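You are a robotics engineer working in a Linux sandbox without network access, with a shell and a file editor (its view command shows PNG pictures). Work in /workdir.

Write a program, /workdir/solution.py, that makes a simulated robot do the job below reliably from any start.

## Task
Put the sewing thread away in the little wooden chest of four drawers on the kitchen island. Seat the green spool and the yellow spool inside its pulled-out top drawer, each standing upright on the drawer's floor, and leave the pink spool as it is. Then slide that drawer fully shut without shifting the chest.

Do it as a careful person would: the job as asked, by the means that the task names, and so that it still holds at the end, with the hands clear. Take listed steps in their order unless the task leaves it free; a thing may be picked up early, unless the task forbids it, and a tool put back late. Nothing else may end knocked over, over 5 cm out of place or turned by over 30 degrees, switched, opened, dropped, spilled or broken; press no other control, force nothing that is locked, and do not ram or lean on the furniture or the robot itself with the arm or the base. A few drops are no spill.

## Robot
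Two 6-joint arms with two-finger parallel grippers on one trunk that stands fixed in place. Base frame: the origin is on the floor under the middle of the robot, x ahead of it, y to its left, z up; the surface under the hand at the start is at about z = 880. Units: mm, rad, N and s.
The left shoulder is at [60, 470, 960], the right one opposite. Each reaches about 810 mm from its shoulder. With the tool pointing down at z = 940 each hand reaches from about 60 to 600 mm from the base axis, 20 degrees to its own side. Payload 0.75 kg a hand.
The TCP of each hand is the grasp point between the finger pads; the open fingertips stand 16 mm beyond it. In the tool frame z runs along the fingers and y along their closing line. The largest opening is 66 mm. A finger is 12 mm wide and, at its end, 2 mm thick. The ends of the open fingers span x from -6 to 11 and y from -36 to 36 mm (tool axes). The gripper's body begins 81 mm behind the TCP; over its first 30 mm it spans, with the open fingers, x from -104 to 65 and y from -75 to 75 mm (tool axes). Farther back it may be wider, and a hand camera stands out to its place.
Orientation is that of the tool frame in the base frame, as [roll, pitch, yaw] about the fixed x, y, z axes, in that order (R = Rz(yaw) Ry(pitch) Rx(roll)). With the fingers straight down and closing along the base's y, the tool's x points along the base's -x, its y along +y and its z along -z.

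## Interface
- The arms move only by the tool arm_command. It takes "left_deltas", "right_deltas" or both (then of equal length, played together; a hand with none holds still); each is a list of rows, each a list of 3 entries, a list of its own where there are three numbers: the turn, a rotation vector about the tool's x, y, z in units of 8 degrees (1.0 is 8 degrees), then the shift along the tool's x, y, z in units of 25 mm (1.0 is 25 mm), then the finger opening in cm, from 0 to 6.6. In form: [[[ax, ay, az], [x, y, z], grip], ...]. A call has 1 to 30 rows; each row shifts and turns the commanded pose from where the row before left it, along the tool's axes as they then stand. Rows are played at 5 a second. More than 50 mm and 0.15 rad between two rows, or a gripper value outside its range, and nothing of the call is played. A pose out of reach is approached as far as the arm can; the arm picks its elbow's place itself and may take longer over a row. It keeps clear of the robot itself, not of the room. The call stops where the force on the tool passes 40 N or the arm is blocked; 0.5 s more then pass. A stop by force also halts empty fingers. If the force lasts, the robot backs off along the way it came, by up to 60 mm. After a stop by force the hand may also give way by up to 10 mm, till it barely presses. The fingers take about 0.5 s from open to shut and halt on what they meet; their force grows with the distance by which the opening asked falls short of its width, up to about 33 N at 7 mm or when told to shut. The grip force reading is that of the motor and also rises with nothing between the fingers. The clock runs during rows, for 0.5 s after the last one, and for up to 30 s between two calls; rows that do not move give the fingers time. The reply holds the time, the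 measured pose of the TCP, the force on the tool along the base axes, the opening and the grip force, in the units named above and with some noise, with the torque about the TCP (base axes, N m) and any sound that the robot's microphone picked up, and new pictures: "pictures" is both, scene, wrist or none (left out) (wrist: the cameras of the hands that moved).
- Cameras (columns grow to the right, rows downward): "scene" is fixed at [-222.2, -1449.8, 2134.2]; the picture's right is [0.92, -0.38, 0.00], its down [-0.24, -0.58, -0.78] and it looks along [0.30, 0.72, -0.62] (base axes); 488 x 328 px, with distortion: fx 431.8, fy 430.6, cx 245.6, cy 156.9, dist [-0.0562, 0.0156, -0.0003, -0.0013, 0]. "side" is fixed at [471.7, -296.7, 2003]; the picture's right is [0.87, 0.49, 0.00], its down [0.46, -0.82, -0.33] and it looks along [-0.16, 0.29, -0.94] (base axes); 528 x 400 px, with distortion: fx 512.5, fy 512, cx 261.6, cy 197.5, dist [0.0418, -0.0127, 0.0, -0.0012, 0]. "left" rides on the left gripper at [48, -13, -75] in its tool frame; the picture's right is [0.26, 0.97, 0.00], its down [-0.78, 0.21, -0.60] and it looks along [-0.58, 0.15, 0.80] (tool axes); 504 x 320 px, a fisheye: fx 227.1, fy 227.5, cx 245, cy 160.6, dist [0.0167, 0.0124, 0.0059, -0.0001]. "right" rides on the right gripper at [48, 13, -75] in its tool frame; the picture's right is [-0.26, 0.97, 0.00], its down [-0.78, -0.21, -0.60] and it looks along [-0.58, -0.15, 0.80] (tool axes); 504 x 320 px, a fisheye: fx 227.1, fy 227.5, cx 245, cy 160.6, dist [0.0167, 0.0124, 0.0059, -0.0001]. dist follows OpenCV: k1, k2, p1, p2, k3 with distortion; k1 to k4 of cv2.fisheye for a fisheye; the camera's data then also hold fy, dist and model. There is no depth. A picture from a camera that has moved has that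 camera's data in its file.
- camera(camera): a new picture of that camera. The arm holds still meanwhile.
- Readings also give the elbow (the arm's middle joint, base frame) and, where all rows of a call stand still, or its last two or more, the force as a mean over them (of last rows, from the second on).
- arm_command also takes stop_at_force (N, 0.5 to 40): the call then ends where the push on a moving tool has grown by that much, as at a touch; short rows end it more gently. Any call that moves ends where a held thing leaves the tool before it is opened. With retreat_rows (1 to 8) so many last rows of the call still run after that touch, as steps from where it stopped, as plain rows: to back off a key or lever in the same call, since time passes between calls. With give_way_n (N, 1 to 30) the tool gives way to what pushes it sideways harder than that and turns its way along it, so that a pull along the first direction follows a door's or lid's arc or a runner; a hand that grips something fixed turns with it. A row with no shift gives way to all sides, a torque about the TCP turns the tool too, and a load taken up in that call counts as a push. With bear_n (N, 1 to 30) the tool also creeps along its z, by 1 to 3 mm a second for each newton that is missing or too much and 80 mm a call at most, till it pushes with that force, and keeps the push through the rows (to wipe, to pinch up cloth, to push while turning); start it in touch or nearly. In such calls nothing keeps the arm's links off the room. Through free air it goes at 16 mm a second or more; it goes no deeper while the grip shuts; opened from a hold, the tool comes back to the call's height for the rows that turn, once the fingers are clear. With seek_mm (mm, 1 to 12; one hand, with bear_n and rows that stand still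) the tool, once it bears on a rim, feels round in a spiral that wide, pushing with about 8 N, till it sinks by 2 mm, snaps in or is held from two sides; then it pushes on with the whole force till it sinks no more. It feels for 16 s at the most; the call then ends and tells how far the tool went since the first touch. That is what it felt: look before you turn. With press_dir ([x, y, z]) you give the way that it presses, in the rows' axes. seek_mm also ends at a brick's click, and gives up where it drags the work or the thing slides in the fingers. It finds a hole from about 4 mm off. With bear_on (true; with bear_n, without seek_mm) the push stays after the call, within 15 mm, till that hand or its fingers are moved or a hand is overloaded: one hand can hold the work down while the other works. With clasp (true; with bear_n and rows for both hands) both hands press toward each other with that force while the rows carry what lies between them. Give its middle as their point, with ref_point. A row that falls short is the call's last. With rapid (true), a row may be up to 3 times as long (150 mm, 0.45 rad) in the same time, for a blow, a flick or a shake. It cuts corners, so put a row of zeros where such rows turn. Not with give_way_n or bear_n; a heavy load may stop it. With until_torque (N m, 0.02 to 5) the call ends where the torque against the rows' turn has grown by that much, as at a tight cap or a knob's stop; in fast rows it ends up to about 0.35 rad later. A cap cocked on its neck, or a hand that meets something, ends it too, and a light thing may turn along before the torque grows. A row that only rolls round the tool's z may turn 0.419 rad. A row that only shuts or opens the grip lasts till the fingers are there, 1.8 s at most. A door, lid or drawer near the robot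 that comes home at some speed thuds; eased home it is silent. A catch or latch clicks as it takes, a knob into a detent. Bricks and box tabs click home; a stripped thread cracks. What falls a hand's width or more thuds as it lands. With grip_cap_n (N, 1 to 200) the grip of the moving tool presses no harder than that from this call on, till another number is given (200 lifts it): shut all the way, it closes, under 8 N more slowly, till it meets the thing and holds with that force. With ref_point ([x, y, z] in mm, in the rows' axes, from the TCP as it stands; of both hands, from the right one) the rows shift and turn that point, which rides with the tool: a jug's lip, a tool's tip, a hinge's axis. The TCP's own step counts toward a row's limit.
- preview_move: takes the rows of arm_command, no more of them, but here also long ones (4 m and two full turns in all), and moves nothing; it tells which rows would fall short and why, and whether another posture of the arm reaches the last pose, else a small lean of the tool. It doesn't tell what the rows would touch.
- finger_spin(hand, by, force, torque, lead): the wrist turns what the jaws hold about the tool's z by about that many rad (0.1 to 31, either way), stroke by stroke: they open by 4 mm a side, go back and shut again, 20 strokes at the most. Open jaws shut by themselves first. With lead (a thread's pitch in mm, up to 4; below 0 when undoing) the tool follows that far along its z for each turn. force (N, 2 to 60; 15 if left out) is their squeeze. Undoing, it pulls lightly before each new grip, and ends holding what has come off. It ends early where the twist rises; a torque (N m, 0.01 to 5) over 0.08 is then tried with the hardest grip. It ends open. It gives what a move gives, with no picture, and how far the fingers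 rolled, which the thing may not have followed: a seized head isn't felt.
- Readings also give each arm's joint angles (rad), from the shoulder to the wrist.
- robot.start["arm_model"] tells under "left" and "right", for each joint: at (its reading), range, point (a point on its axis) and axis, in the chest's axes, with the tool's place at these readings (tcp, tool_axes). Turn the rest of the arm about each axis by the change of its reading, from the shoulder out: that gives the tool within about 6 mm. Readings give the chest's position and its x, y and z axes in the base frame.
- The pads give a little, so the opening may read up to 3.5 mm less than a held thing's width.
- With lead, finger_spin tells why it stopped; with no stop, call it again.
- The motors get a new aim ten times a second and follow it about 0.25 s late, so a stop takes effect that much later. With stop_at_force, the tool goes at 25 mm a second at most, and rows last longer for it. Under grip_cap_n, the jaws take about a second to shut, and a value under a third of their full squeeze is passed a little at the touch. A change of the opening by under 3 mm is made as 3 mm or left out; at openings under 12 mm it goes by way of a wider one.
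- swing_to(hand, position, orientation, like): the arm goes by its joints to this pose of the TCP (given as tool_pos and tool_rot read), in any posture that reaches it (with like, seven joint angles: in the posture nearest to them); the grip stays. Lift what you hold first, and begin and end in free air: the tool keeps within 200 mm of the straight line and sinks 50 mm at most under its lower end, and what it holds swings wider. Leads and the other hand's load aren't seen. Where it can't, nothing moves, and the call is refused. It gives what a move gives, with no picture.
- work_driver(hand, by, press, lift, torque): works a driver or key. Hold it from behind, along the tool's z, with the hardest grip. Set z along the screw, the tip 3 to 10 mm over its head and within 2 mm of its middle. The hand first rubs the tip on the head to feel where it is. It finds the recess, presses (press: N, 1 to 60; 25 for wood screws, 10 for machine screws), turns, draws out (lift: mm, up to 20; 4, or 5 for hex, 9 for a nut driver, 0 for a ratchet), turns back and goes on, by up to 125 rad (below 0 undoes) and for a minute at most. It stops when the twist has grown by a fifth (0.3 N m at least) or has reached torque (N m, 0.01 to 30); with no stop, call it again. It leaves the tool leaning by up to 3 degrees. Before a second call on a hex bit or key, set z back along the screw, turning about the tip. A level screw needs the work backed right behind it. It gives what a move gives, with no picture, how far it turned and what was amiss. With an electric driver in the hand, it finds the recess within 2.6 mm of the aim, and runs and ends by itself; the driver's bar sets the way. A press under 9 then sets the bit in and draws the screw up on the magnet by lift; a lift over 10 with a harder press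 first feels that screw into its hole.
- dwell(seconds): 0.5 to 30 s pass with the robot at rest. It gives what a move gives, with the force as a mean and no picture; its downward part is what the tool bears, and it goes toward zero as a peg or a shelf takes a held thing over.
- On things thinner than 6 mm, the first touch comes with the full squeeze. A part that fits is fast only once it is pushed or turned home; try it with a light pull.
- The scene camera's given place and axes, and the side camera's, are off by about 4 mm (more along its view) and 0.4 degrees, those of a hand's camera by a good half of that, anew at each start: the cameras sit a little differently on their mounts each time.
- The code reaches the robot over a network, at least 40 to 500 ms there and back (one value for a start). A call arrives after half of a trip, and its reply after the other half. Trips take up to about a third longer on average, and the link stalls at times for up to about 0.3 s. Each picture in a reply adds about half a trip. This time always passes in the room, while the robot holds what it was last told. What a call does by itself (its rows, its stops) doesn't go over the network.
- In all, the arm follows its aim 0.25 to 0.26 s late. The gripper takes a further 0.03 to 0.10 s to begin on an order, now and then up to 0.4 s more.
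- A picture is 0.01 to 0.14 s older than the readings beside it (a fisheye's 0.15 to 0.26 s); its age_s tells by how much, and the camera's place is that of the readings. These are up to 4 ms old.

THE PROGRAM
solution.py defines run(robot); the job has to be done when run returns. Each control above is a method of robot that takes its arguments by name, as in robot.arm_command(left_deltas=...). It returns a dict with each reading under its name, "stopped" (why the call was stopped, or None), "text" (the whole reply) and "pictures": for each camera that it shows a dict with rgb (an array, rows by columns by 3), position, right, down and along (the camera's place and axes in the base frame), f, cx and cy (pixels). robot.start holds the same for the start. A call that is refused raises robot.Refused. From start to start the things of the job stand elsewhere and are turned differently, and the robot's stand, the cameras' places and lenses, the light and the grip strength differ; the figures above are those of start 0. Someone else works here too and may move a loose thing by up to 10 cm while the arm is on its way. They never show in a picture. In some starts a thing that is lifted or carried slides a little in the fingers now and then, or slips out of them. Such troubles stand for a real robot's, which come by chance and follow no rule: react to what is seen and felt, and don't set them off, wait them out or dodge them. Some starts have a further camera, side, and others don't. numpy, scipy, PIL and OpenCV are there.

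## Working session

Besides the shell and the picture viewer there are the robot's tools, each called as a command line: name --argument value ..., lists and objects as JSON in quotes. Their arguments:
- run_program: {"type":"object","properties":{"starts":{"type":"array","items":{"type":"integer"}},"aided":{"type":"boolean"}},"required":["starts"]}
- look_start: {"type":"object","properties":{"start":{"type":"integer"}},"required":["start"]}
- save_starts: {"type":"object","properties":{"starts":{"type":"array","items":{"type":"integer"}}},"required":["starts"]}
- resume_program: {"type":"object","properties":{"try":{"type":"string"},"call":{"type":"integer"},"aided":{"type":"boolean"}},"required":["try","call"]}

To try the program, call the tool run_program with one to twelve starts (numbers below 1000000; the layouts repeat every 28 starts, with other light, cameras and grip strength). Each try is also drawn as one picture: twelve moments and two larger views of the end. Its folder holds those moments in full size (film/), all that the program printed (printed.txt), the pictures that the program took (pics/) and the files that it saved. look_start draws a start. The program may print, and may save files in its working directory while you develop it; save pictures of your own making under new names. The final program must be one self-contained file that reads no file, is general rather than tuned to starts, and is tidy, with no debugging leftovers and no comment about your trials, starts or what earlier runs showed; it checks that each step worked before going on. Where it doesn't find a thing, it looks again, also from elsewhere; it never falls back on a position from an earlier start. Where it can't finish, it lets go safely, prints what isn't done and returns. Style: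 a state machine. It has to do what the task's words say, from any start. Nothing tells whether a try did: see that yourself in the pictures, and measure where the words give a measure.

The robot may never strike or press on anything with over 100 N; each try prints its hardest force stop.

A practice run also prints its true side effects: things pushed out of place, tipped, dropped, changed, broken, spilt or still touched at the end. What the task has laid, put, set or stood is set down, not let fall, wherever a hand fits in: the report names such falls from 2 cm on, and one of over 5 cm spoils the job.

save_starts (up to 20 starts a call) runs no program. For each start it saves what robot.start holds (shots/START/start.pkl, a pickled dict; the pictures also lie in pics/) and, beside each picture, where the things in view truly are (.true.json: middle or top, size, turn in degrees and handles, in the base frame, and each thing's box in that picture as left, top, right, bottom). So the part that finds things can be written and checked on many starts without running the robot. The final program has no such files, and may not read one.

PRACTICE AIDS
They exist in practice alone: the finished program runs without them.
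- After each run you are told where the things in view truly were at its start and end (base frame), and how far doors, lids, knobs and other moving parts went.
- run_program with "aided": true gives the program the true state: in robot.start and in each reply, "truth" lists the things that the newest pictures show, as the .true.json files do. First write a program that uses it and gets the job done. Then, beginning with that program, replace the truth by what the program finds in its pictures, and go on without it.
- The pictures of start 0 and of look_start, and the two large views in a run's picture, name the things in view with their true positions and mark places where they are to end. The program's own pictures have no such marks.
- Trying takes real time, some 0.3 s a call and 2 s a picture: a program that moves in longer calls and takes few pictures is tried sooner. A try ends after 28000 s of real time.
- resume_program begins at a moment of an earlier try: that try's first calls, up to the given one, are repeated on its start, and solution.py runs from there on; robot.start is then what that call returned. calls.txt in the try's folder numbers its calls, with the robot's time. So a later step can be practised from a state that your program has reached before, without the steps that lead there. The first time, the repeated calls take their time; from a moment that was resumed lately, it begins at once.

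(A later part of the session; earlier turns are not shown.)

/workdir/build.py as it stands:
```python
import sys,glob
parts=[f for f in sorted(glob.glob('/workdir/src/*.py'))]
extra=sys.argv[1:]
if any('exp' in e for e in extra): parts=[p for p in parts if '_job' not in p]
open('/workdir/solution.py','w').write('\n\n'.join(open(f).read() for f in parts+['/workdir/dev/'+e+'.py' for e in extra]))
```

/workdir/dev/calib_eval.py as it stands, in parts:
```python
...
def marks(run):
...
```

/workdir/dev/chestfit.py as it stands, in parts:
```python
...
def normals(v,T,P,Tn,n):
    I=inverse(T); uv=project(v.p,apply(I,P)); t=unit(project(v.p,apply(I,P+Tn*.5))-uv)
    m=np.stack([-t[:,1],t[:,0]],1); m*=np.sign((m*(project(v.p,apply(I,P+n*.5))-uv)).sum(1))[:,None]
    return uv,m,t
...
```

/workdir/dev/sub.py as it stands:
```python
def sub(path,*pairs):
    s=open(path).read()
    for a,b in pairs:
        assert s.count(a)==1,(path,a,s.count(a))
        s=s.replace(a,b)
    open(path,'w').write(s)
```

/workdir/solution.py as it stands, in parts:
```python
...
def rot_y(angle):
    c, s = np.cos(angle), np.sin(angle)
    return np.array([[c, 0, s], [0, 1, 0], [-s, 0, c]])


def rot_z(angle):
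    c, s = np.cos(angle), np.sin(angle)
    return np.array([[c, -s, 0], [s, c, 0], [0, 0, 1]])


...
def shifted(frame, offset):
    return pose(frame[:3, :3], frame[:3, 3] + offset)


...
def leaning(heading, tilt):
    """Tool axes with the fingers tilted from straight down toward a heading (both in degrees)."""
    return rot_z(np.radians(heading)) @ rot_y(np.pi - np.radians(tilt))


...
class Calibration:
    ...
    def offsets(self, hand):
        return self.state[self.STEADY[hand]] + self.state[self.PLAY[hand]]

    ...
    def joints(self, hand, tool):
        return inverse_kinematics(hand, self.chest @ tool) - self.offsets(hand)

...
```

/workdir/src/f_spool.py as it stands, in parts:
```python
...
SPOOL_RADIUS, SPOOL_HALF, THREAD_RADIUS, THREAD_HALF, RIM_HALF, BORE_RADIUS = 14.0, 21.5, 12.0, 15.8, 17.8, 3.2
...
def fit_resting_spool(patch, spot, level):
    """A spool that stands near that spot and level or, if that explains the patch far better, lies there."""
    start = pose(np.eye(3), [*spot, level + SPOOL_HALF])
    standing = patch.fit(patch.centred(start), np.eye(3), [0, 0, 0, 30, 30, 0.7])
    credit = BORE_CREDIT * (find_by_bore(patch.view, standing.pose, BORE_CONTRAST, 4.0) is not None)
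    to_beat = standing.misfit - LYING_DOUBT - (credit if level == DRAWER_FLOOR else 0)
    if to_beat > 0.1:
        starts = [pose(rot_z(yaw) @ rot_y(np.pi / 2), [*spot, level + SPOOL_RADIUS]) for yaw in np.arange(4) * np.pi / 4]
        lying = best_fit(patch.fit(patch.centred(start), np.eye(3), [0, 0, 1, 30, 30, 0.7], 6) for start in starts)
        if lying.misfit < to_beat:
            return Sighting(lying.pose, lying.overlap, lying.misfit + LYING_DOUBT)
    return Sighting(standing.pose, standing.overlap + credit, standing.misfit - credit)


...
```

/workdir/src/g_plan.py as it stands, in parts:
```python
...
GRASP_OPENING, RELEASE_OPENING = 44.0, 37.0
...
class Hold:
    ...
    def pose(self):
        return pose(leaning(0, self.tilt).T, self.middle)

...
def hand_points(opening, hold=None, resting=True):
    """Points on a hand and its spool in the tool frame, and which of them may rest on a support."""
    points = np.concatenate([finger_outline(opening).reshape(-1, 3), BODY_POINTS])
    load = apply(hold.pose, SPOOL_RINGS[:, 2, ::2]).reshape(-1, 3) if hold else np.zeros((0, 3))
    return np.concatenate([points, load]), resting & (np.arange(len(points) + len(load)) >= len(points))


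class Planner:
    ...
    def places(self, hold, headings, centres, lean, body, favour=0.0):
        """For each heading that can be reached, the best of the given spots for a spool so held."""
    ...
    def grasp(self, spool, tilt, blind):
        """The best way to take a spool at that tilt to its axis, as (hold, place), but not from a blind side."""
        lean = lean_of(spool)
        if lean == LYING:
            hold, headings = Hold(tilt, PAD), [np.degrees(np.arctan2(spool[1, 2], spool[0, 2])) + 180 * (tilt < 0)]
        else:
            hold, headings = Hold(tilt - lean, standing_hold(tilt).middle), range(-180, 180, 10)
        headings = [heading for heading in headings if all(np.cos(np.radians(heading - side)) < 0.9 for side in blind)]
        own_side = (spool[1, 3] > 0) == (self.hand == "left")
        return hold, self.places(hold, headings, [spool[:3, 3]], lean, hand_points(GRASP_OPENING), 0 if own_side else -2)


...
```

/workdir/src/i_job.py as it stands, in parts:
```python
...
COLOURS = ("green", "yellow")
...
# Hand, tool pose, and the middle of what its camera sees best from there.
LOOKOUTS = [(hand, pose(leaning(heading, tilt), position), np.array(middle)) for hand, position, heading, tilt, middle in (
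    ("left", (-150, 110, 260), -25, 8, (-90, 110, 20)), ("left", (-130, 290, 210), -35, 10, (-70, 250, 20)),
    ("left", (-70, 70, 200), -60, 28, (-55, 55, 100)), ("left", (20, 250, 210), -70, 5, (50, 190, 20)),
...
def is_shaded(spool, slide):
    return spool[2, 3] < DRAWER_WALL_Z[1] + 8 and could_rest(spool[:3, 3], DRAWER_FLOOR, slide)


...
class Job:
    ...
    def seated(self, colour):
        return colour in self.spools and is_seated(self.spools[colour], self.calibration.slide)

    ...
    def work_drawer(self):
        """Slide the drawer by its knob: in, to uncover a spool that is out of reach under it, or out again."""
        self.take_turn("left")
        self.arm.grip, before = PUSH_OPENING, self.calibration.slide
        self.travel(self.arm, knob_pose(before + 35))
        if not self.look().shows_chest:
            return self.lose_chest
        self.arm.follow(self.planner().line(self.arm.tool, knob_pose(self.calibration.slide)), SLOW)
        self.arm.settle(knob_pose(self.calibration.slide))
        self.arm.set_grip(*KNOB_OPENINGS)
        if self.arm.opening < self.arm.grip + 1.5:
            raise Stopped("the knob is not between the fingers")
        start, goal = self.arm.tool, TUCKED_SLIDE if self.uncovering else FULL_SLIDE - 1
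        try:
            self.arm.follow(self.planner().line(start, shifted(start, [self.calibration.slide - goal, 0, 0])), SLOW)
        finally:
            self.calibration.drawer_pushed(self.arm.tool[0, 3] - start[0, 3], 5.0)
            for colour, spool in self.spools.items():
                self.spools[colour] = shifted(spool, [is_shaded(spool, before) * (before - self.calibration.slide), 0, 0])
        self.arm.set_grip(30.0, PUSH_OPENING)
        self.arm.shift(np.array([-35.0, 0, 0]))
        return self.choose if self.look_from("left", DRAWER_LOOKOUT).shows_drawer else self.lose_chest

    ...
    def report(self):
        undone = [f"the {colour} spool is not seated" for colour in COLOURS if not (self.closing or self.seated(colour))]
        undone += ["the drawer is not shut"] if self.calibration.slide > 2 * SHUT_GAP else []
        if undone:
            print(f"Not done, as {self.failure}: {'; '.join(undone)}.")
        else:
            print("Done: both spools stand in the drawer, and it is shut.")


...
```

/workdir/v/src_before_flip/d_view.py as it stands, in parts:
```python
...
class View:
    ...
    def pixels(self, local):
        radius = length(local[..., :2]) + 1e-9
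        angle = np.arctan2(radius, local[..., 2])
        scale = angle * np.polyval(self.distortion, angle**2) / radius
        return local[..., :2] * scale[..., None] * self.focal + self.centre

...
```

```bash
cd /workdir; cp -r src v/src_flip_ok; python3 build.py; cat src/c_chest.py src/d_view.py src/e_world.py; awk 'length>120{print FILENAME":"FNR": "length}' solution.py; python3 -m pyflakes solution.py 2>&1 | head; python3 - <<'E'
import ast,re,collections
s=open('/workdir/solution.py').read(); t=ast.parse(s)
names=collections.Counter(re.findall(r'[A-Za-z_]\w*',s))
for n in ast.walk(t):
    for nm in ([n.name] if isinstance(n,(ast.FunctionDef,ast.ClassDef)) else [n.id] if isinstance(n,ast.Name) and isinstance(n.ctx,ast.Store) else [n.attr] if isinstance(n,ast.Attribute) and isinstance(n.ctx,ast.Store) else [n.arg] if isinstance(n,ast.arg) else []):
        if names[nm]==1: print('unused',nm,n.lineno)
E
```

```text
# ------------------------------------------------------------------------------ the chest's shape

CHEST_DEPTH, CHEST_HALF_WIDTH, CHEST_HEIGHT = 160.2, 105.9, 144.8
TOP_BOARD, SIDE_BOARD, FRONT_BOARD, END_WALL = 6.7, 8.7, 8.1, 2.8
DRAWER_Y, DRAWER_PITCH, DRAWER_LENGTH, FULL_SLIDE = 49.8, 65.3, 145.0, 112.3
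DRAWER_INSIDE, DRAWER_OUTSIDE, DRAWER_FLOOR, DRAWER_WALL_Z = 41.1, 43.9, 79.5, (75.4, 125.8)
FRONT_HALF_WIDTH, FRONT_Z = 48.4, (70.7, 134.6)
LABEL_HALF_WIDTH, LABEL_Z, KNOB_Z, KNOB_OUT = 27.6, (114.0, 127.1), 98.0, 16.0
TABLE_SHADE, NO_SHADE = 0.66, -1.0
NEAR = 200.0


@dataclass
class Box:
    low: np.ndarray
    high: np.ndarray
    shades: tuple  # how bright its front, its sides and its top look
    slides: bool
    edged: bool


def chest_boxes(slide):
    """The chest's parts, with the thread drawer pulled out by the given length."""
    boxes = []

    def add(x, y, z, shades=(NO_SHADE,) * 3, slides=False, edged=True):
        corners = np.sort(np.array([x, y, z], float), 1).T - [slide * slides, 0, 0]
        boxes.append(Box(*corners, shades, slides, edged and shades[0] != NO_SHADE))

    def about(middle, half):
        return middle - half, middle + half

    depth, inner, ceiling = (0, CHEST_DEPTH), CHEST_HALF_WIDTH - SIDE_BOARD, CHEST_HEIGHT - TOP_BOARD
    add(depth, about(0, CHEST_HALF_WIDTH), (ceiling, CHEST_HEIGHT), (0.25, 0.33, 0.62))
    add((1, CHEST_DEPTH), (-inner, inner), (0, FRONT_Z[0]), (0.15,) * 3, edged=False)
    add((1, CHEST_DEPTH), (-inner, 3), (FRONT_Z[0], ceiling), (0.15,) * 3, edged=False)
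    for side in (-1, 1):
        add(depth, (side * inner, side * CHEST_HALF_WIDTH), (0, ceiling), (0.25, 0.33, 0.33))
        add((0, DRAWER_LENGTH), DRAWER_Y + side * np.array([DRAWER_INSIDE, DRAWER_OUTSIDE]),
            DRAWER_WALL_Z, (0.5, 0.55, 0.8), True)
    inside = about(DRAWER_Y, DRAWER_INSIDE)
    add((0, DRAWER_LENGTH), inside, (DRAWER_WALL_Z[0], DRAWER_FLOOR), (0.5, 0.5, 0.7), True, False)
    add((0, END_WALL), inside, DRAWER_WALL_Z, (0.55, 0.55, 0.8), True)
    add((DRAWER_LENGTH - END_WALL, DRAWER_LENGTH), inside, DRAWER_WALL_Z, (0.2,) * 3, True, False)
    for y, drop in product((DRAWER_Y, -DRAWER_Y), (0, DRAWER_PITCH)):
        slides, face = y > 0 and drop == 0, -FRONT_BOARD
        add((face, 0), about(y, FRONT_HALF_WIDTH), np.subtract(FRONT_Z, drop), (0.3, 0.35, 0.52), slides)
        add((face - 0.2, face), about(y, LABEL_HALF_WIDTH), np.subtract(LABEL_Z, drop), (0.62,) * 3, slides)
        add(about(face - KNOB_OUT, 6), about(y, 10), about(KNOB_Z - drop, 10), slides=slides)
        add((face - KNOB_OUT, face), about(y, 5), about(KNOB_Z - drop, 5), slides=slides)
    return boxes


def cast_rays(boxes, origin, directions):
    """For each ray: how far it goes, and the shade and the number of the face that it meets."""
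    low, high = np.array([b.low for b in boxes]), np.array([b.high for b in boxes])
    steps = 1 / np.where(np.abs(directions) < 1e-9, 1e-9, directions)[:, None, :]
    first, second = (low - origin) * steps, (high - origin) * steps
    entries = np.minimum(first, second)
    entry, leave = entries.max(2), np.maximum(first, second).min(2)
    distances = np.where((entry < leave) & (entry > 0), entry, np.inf)
    rays, nearest = np.arange(len(directions)), distances.argmin(1)
    axis, distance = entries[rays, nearest].argmax(1), distances[rays, nearest]
    met, shades = np.isfinite(distance), np.array([b.shades for b in boxes])[nearest, axis]
    return distance, np.where(met, shades, TABLE_SHADE), np.where(met, 3 * nearest + axis, -1)


@dataclass
class Edges:
    points: np.ndarray
    tangents: np.ndarray
    to_bright: np.ndarray
    slides: np.ndarray
    coarseness: np.ndarray  # near edges are matched more loosely, as the model's faults show larger


def visible_edges(slide, eye, spacing=4.0):
    """Points along those edges of the chest that show as a step of brightness from the eye.

    The lowest are left out, as they vanish in the chest's shadow on the table.
    """
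    boxes, samples = chest_boxes(slide), []
    for box, axis in product((b for b in boxes if b.edged), range(3)):
        size, across = box.high - box.low, [(axis + 1) % 3, (axis + 2) % 3]
        count = int(size[axis] / spacing)
        for corner in product(*((0, 1) if size[i] > 1 else (0,) for i in across)):
            shares = np.zeros((count, 3))
            shares[:, axis], shares[:, across] = (np.arange(count) + 0.5) / max(count, 1), corner
            samples.append(np.c_[box.low + shares * size, np.tile([axis, box.slides], (count, 1))])
    samples = np.concatenate(samples)
    points, tangents = samples[:, :3], np.eye(3)[samples[:, 3].astype(int)]
    distance, sight = length(points - eye), unit(points - eye)
    aside = unit(np.cross(sight, tangents))
    (far_a, shade_a, face_a), (far_b, shade_b, face_b) = (
        cast_rays(boxes, eye, unit(sight + side * aside)) for side in (0.003, -0.003))
    contrast = np.log(np.abs(shade_a / shade_b))
    keep = ((np.minimum(far_a, far_b) > distance - 5) & (face_a != face_b)
            & (np.minimum(np.abs(far_a - distance), np.abs(far_b - distance)) < 5)
            & (np.minimum(shade_a, shade_b) > 0) & (np.abs(contrast) > 0.2)
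            & (np.abs((sight * tangents).sum(1)) < 0.97) & (points[:, 2] > 8))
    parts = points, tangents, aside * np.sign(contrast)[:, None], samples[:, 4], np.clip(NEAR / distance, 1, 3)
    return Edges(*(part[keep] for part in parts))
# -------------------------------------------------------------------------- pictures and edge fits

FIELD_OF_VIEW = 1.17
# Sharp edges of a finger that its camera sees: two ends, and the way to the bright side.
FINGER_EDGES = np.array([[[9.28, 4.01, 13.54], [16.6, 18.02, -21.4], [1, 0, 0.5]],
                         [[-1.65, 0.02, 13.2], [-18.2, 4.47, -33.58], [-1, 0, 0]],
                         [[2.02, -0.27, 16.17], [7.03, -0.22, 16.29], [0, 0, 1]]])


def blank(mask, pixels):
    cv2.fillConvexPoly(mask, cv2.convexHull(np.round(pixels).reshape(-1, 2).astype(np.int32)), 0)


def shrunk(mask, margin):
    return cv2.erode(mask, np.ones((2 * margin + 1,) * 2, np.uint8), borderType=cv2.BORDER_CONSTANT, borderValue=0)


class View:
    """A picture from a hand's fisheye camera; `camera` is that camera's pose once it is known."""

    def __init__(self, picture, mount, opening, held=None):
        self.focal = np.array([picture["f"], picture["fy"]])
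        self.centre = np.array([picture["cx"], picture["cy"]])
        self.distortion = np.r_[np.asarray(picture["dist"])[::-1], 1]
        self.rgb = picture["rgb"].astype(np.float32)
        self.brightness = cv2.GaussianBlur(self.rgb @ np.float32([0.25, 0.35, 0.4]), (0, 0), 0.6) + 20
        self.mount, self.opening, self.camera, self.slide = mount, opening, None, None
        self.shows_chest = self.shows_drawer = self.lacks_chest = False
        self.free = np.zeros(self.brightness.shape, np.uint8)
        cv2.circle(self.free, tuple(self.centre.astype(int).tolist()), int(self.focal[0] * FIELD_OF_VIEW), 1, -1)
        for finger in self.project(mount, finger_outline(opening, 12.0)):
            for pair in zip(finger, finger[1:]):
                blank(self.free, np.concatenate(pair))
        self.backdrop = shrunk(self.free, 5)
        if held is not None:
            blank(self.backdrop, self.project(mount, apply(held, 1.2 * SPOOL_RINGS)))

    def pixels(self, local):
        radius = length(local[..., :2]) + 1e-9
        angle = np.arctan2(radius, local[..., 2])
        scale = angle * np.polyval(self.distortion, angle**2) / radius
        return local[..., :2] * scale[..., None] * self.focal + self.centre

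    def project(self, camera, points):
        return self.pixels((points - camera[:3, 3]) @ camera[:3, :3])

    def rays(self, pixels):
        flat = (pixels - self.centre) / self.focal
        angle = length(flat)
        for _ in range(5):
            angle = length(flat) / np.polyval(self.distortion, angle**2)
        local = np.concatenate([unit(flat) * np.sin(angle)[..., None], np.cos(angle)[..., None]], -1)
        return local @ self.camera[:3, :3].T

    def edge_pixels(self, camera, edges):
        """Where edges lie in the picture, their directions and their normals to the bright side."""
        pixels = self.project(camera, edges.points)
        along = unit(self.project(camera, edges.points + 0.5 * edges.tangents) - pixels)
        normals = along[:, ::-1] * [-1, 1]
        bright = self.project(camera, edges.points + 0.5 * edges.to_bright) - pixels
        return pixels, along, normals * np.sign((normals * bright).sum(1))[:, None]

    def nearest_steps(self, pixels, along, normals, radius):
        """How far along each normal the likeliest rise in brightness lies, and its height."""
        offsets = np.arange(-radius - 1, radius + 1.01, 0.5)
        probes = pixels[:, None] + normals[:, None] * offsets[:, None] + np.multiply.outer([-1, 0, 1], along)[:, :, None]
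        profiles = map_coordinates(self.brightness, [probes[..., 1], probes[..., 0]], order=1, mode="nearest").mean(0)
        rises = (profiles[:, 2:] - profiles[:, :-2]) / profiles.mean(1, keepdims=True)
        before, here, after, offsets = rises[:, :-2], rises[:, 1:-1], rises[:, 2:], offsets[2:-2]
        peaks = (here >= after) & (here > before) & (here > 0.025)
        merits = peaks * np.minimum(here, 0.15) * np.exp(-((offsets / radius) ** 2))
        best = np.arange(len(pixels)), merits.argmax(1)
        bend = np.minimum(before[best] - 2 * here[best] + after[best], -1e-6)
        refined = offsets[best[1]] + 0.25 * np.clip((before[best] - after[best]) / bend, -1, 1)
        return refined, here[best] * peaks[best]


def look_up(image, pixels):
    index = np.round(pixels).astype(int)
    return image[..., index[..., 1].clip(0, image.shape[-2] - 1), index[..., 0].clip(0, image.shape[-1] - 1)]


@dataclass
class Fit:
    camera: np.ndarray
    slide: float
    information: np.ndarray  # on the camera's turn and shift and on the slide, per square pixel
    matched: int = 0
    expected: int = 0
    drawer_share: float = 0.0  # of the drawer's edges that are matched

    @property
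    def merit(self):
        return self.matched - 0.4 * self.expected

    @property
    def sound(self):
        return self.matched >= max(30, 0.4 * self.expected)


def fit_edges(view, edges_from, free, start, guess, covariance, radii):
    """Move a camera pose and the drawer's slide from the start until the edges lie on the picture's.

    Start and guess are (camera, slide); the guess holds the fit as firmly as its covariance says.
    """
    (camera, slide), stiffness = start, np.linalg.inv(covariance)
    for radius in radii:
        edges = edges_from(slide, camera[:3, 3])
        pixels, along, normals = view.edge_pixels(camera, edges)
        shown = look_up(free, pixels) > 0
        if shown.sum() < 15:
            return Fit(*guess, np.zeros((7, 7)))
        strides = normals * edges.coarseness[:, None]
        offsets, heights = view.nearest_steps(pixels[shown], along[shown], strides[shown], radius)
        slopes = [((view.project(nudged(camera, step), edges.points) - pixels) * normals).sum(1) / step.sum()
                  for step in np.diag([1e-4] * 3 + [1e-2] * 3)]
        slopes = (np.stack(slopes + [slopes[3] * edges.slides]) / edges.coarseness).T[shown]
        pull, step = stiffness @ np.r_[difference(guess[0], camera), guess[1] - slide], np.zeros(7)
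        for _ in range(6):
            misses = offsets - slopes @ step
            weights = np.minimum(heights / 0.1, 1) / (1 + (misses / (0.3 * radius)) ** 2) ** 2
            information = slopes.T @ (slopes * weights[:, None])
            step = np.linalg.solve(information + stiffness, slopes.T @ (weights * offsets) + pull)
        camera, slide = nudged(camera, step), max(slide + step[6], -1.5)
    matched = (np.abs(offsets - slopes @ step) < 0.9) & (heights > 0.04)
    drawer = matched[edges.slides[shown] > 0]
    return Fit(camera, slide, information, int(matched.sum()), len(matched), drawer.sum() / max(len(drawer), 30))


def measure_mount(view):
    """The camera's true pose on its hand, from the edges of the open fingers."""
    parts = []
    for (first, last, to_bright), mirror in product(FINGER_EDGES, ([1, 1, 1], [1, -1, 1])):
        points = np.linspace(first, last, int(length(last - first) / 3) + 3) + [0, view.opening / 2, 0]
        parts += [np.array([point, unit(last - first), to_bright]) * mirror for point in points]
    edges = Edges(*np.swapaxes(parts, 0, 1), np.zeros(len(parts)), np.ones(len(parts)))
    guess, covariance = (view.mount, 0.0), np.diag([0.003] * 3 + [2.0] * 4) ** 2
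    fit = fit_edges(view, lambda *_: edges, np.ones_like(view.free), guess, guess, covariance, (16, 12, 8, 4, 3, 2))
    return fit.camera if fit.sound else None


def search_chest(view, guesses, covariance, seeds=6):
    """Fit the chest from poor guesses: try many poses about each, then refine the likeliest."""
    smooth, free = cv2.GaussianBlur(np.log(view.brightness), (0, 0), 0.8), view.backdrop
    dx, dy = (cv2.Sobel(smooth, cv2.CV_32F, *order) / 0.48 for order in ((1, 0), (0, 1)))
    angles = np.arange(16)[:, None, None] * np.pi / 8
    evidence = dx * np.cos(angles) + dy * np.sin(angles) - 1.5 * np.abs(dy * np.cos(angles) - dx * np.sin(angles))
    evidence = np.stack([cv2.GaussianBlur(cv2.dilate(layer, np.ones((5, 5), np.uint8)), (0, 0), 2.0)
                         for layer in np.clip(evidence, 0, 1)])
    evidence, random = (evidence - 0.4) * free, np.random.default_rng(0)

    def likeliest(start, spread, count):
        camera, slide = start
        edges = visible_edges(slide, camera[:3, 3], 8.0)
        normals = view.edge_pixels(camera, edges)[2]
        layers = np.round(np.arctan2(normals[:, 1], normals[:, 0]) * 8 / np.pi).astype(int) % 16
        steps = spread * random.multivariate_normal(np.zeros(7), covariance, count)
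        steps[:, 6] = np.maximum(steps[:, 6], -slide)
        points = edges.points - steps[:, 6, None, None] * np.outer(edges.slides, [1, 0, 0])
        local = (points - (camera[:3, 3] + steps[:, None, 3:6])) @ (turn(steps[:, :3]) @ camera[:3, :3])
        index = np.round(view.pixels(local.astype(np.float32))).astype(int).clip(0, np.array(free.shape[::-1]) - 1)
        scores = evidence[layers, index[..., 1], index[..., 0]].sum(1)
        return [(scores[i], (nudged(camera, steps[i]), slide + steps[i, 6])) for i in np.argsort(-scores)[:seeds]]

    found = [(*best, guess) for guess in guesses for best in likeliest(guess, 1.0, max(600, 5000 // len(guesses)))]
    fits = []
    for _, start, guess in sorted(found, key=lambda entry: -entry[0])[:seeds]:
        start = likeliest(start, 0.35, 1000)[0][1]
        fits.append(fit_edges(view, visible_edges, free, start, guess, covariance, (6, 4, 3, 2, 2)))
    return max(fits, key=lambda fit: fit.merit)
# ------------------------------------------------------------- where the chest and the hands are

TABLE_Z = 880.0
OFFSET_SPREAD = np.radians([1.5, 1.5, 2.0, 2.5, 3.0, 3.0])
PLAY_SPREAD = np.radians([0.22, 0.3, 0.38, 0.6, 0.6, 0.6])
CHEST_SPREAD = np.array([25.0, 25.0, 4.0, 0.12])
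EDGE_NOISE, SURPRISE_COST = 3.0, 3.0
FIT_FLOOR = np.diag([0.002] * 3 + [0.5] * 3 + [0.3]) ** 2
CHEST_GUESSES = list(product(range(330, 571, 60), range(-180, 181, 60), (-0.3, 0.0, 0.3)))


class Calibration:
    """A Kalman filter of the chest's place and of what each joint's reading is off by.

    Its state is the chest's x, y, z and yaw in the base frame, the drawer's slide, and for each
    arm six steady offsets and six of play, which fade and are renewed as that arm moves.
    """

    STEADY = {"left": slice(5, 11), "right": slice(17, 23)}
    PLAY = {"left": slice(11, 17), "right": slice(23, 29)}

    def __init__(self):
        x, y, yaw = np.mean(CHEST_GUESSES, 0)
        self.state = np.r_[x, y, TABLE_Z, yaw, FULL_SLIDE, np.zeros(24)]
        self.covariance = np.diag(np.r_[CHEST_SPREAD, 4.0, np.tile(np.r_[OFFSET_SPREAD, PLAY_SPREAD], 2)] ** 2)
        self.chest_found, self.stretch = False, dict.fromkeys(HANDS, FULL_STRETCH)

    @property
    def chest(self):
        return pose(rot_z(self.state[3]), self.state[:3])

    @property
    def slide(self):
        return self.state[4]

    def offsets(self, hand):
        return self.state[self.STEADY[hand]] + self.state[self.PLAY[hand]]

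    def tool(self, hand, joints):
        return inverse(self.chest) @ forward_kinematics(hand, joints + self.offsets(hand))

    def joints(self, hand, tool):
        return inverse_kinematics(hand, self.chest @ tool) - self.offsets(hand)

    def arm_moved(self, hand, angle):
        kept, play = np.exp(-angle / 0.5), self.PLAY[hand]
        self.state[play] *= kept
        self.covariance[play] *= kept
        self.covariance[:, play] *= kept
        self.covariance[play, play] += np.diag((1 - kept**2) * PLAY_SPREAD**2)

    def arm_stopped(self, hand, joints):
        """The joints' friction reads as a force that grows with the stretch, so stretch less from now on."""
        tool = forward_kinematics(hand, joints)
        stretch = length(tool[:3, 3] - WRIST_TO_TCP * tool[:3, 2] - SHOULDERS[hand])
        if stretch > MILD_STRETCH:
            self.stretch[hand] = max(self.stretch[hand] - 7, MILD_STRETCH)

    def drawer_pushed(self, distance, doubt):
        """Expect the drawer farther in by that distance; allow for the chest and the watching arm having moved."""
        self.arm_moved("right", 0.05)
        self.state[4] = max(self.slide - distance, 0)
        self.covariance[:5, :5] += np.diag([0.7, 0.3, 0, 0.003, doubt]) ** 2

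    def forget_chest(self, slide_doubt):
        self.covariance[:5, :5] += np.diag(np.r_[CHEST_SPREAD * [1, 1, 0, 1], slide_doubt] ** 2)
        self.chest_found = False

    def linearised(self, hand, joints, mount):
        """The expected (camera, slide), how it changes with the state, and its covariance."""
        state, camera = self.state, self.tool(hand, joints) @ mount
        slopes = np.zeros((7, len(state)))
        for i, step in enumerate(1e-5 * np.eye(len(state))):
            self.state = state + step
            slopes[:6, i] = difference(self.tool(hand, joints) @ mount, camera) / 1e-5
        self.state, slopes[6, 4] = state, 1
        return (camera, self.slide), slopes, slopes @ self.covariance @ slopes.T + FIT_FLOOR

    def find_chest(self, view, hand, joints):
        """Search the whole work area in a picture; the best place becomes the state's."""
        lens = forward_kinematics(hand, joints + self.offsets(hand)) @ view.mount
        places = [pose(rot_z(yaw), [x, y, self.state[2]]) for x, y, yaw in CHEST_GUESSES]
        self.state[[0, 1, 3]] = np.mean(CHEST_GUESSES, 0)
        covariance = self.linearised(hand, joints, view.mount)[2]
        fit = search_chest(view, [(inverse(place) @ lens, self.slide) for place in places], covariance, 10)
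        place = lens @ inverse(fit.camera)
        self.state[[0, 1, 3]] = *place[:2, 3], np.arctan2(place[1, 0], place[0, 0])
        return fit

    def observe(self, view, hand, joints):
        """Fit the chest in a picture, learn from it and give the view its camera's pose."""
        first = None if self.chest_found else self.find_chest(view, hand, joints)
        guess, slopes, covariance = self.linearised(hand, joints, view.mount)

        def surprise(fit):
            return np.r_[difference(fit.camera, guess[0]), fit.slide - guess[1]]

        def worth(fit):
            return fit.merit - SURPRISE_COST * surprise(fit) @ np.linalg.solve(covariance, surprise(fit))

        start = (first.camera, first.slide) if first else guess
        best = fit_edges(view, visible_edges, view.backdrop, start, guess, covariance, (8, 6, 4, 3, 2, 2))
        if best.matched < 0.7 * best.expected or np.trace(covariance[:3, :3]) > 0.03**2:
            best = max(best, search_chest(view, [guess], covariance, 4), key=worth)
        enough = self.chest_found or best.matched > max(150, 0.6 * best.expected)
        view.shows_chest = best.sound and enough and worth(best) > -20
        view.shows_drawer = view.shows_chest and best.drawer_share > 0.25
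        view.lacks_chest = best.expected > 150 and best.matched < 0.35 * best.expected
        if view.shows_chest:
            noise = np.linalg.inv(best.information / EDGE_NOISE**2 + 1e-6 * np.linalg.inv(covariance))
            gain = self.covariance @ slopes.T @ np.linalg.inv(covariance + noise)
            self.state = self.state + gain @ surprise(best)
            self.covariance = self.covariance - gain @ slopes @ self.covariance
            self.chest_found = True
        view.camera, view.slide = self.tool(hand, joints) @ view.mount, self.slide
solution.py:313: 121
solution.py:665: 121
solution.py:929: 121
solution.py:1047: 121
solution.py:1079: 123
solution.py:1307: 122
solution.py:1526: 121
python3.13: No module named pyflakes
```

```bash
cd /workdir; python3 - <<'E'
import sys; sys.path.insert(0,'dev')
from sub import sub
L=open('solution.py').read().split('\n')
for i,l in enumerate(L):
    if len(l)>120: print(i+1,l)
sub('src/d_view.py',('''        probes = pixels[:, None] + normals[:, None] * offsets[:, None] + np.multiply.outer([-1, 0, 1], along)[:, :, None]
''','''        lanes = pixels + np.multiply.outer([-1, 0, 1], along)
        probes = lanes[:, :, None] + normals[:, None] * offsets[:, None]
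'''))
sub('src/f_spool.py',('''        starts = [pose(rot_z(yaw) @ rot_y(np.pi / 2), [*spot, level + SPOOL_RADIUS]) for yaw in np.arange(4) * np.pi / 4]
''','''        starts = [pose(rot_z(k * np.pi / 4) @ rot_y(np.pi / 2), [*spot, level + SPOOL_RADIUS]) for k in range(4)]
'''))
sub('src/g_plan.py',('''        own_side = (spool[1, 3] > 0) == (self.hand == "left")
        return hold, self.places(hold, headings, [spool[:3, 3]], lean, hand_points(GRASP_OPENING), 0 if own_side else -2)
''','''        favour = 0 if (spool[1, 3] > 0) == (self.hand == "left") else -2  # each hand keeps to its own side
        return hold, self.places(hold, headings, [spool[:3, 3]], lean, hand_points(GRASP_OPENING), favour)
'''))
sub('src/i_job.py',('''LOOKOUTS = [(hand, pose(leaning(heading, tilt), position), np.array(middle)) for hand, position, heading, tilt, middle in (
''','''LOOKOUTS = [(hand, pose(leaning(heading, tilt), spot), np.array(middle)) for hand, spot, heading, tilt, middle in (
'''),('''            for colour, spool in self.spools.items():
                self.spools[colour] = shifted(spool, [is_shaded(spool, before) * (before - self.calibration.slide), 0, 0])
''','''            ride = [before - self.calibration.slide, 0, 0]
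            for colour, spool in self.spools.items():
                self.spools[colour] = shifted(spool, ride) if is_shaded(spool, before) else spool
'''),('''        undone = [f"the {colour} spool is not seated" for colour in COLOURS if not (self.closing or self.seated(colour))]
''','''        undone = [f"the {colour} spool is not seated" for colour in COLOURS
                  if not (self.closing or self.seated(colour))]
'''))
E
grep -n "stations = " src/h_rig.py
```

```text
313         probes = pixels[:, None] + normals[:, None] * offsets[:, None] + np.multiply.outer([-1, 0, 1], along)[:, :, None]
665         starts = [pose(rot_z(yaw) @ rot_y(np.pi / 2), [*spot, level + SPOOL_RADIUS]) for yaw in np.arange(4) * np.pi / 4]
929         return hold, self.places(hold, headings, [spool[:3, 3]], lean, hand_points(GRASP_OPENING), 0 if own_side else -2)
1047         stations = np.stack([np.interp(np.linspace(0, marks[-1], count + 1)[1:], marks, joint) for joint in joints.T], 1)
1079 LOOKOUTS = [(hand, pose(leaning(heading, tilt), position), np.array(middle)) for hand, position, heading, tilt, middle in (
1307                 self.spools[colour] = shifted(spool, [is_shaded(spool, before) * (before - self.calibration.slide), 0, 0])
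1526         undone = [f"the {colour} spool is not seated" for colour in COLOURS if not (self.closing or self.seated(colour))]
72:        stations = np.stack([np.interp(np.linspace(0, marks[-1], count + 1)[1:], marks, joint) for joint in joints.T], 1)
```

```bash
cd /workdir; python3 - <<'E'
import sys; sys.path.insert(0,'dev')
from sub import sub
sub('src/h_rig.py',('''        stations = np.stack([np.interp(np.linspace(0, marks[-1], count + 1)[1:], marks, joint) for joint in joints.T], 1)
''','''        even = np.linspace(0, marks[-1], count + 1)[1:]
        stations = np.stack([np.interp(even, marks, joint) for joint in joints.T], 1)
'''))
E
python3 build.py; awk 'length>120{print FILENAME":"FNR": "length}' solution.py; python3 -c "import solution; print('ok')"; grep -n -i -E "debug|trial|start [0-9]|earlier|truth|open\(|pickle|imwrite" solution.py; md5sum solution.py; cp solution.py v/final_a.py; python3 -c "print([(s,s%28) for s in (5012,5013,5014,5015,5033,5034,5035,5036,5037,5038,5039)])"
```

```text
ok
9e9011e9e6bfaeeb541748440cd1251c  solution.py
[(5012, 0), (5013, 1), (5014, 2), (5015, 3), (5033, 21), (5034, 22), (5035, 23), (5036, 24), (5037, 25), (5038, 26), (5039, 27)]
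```

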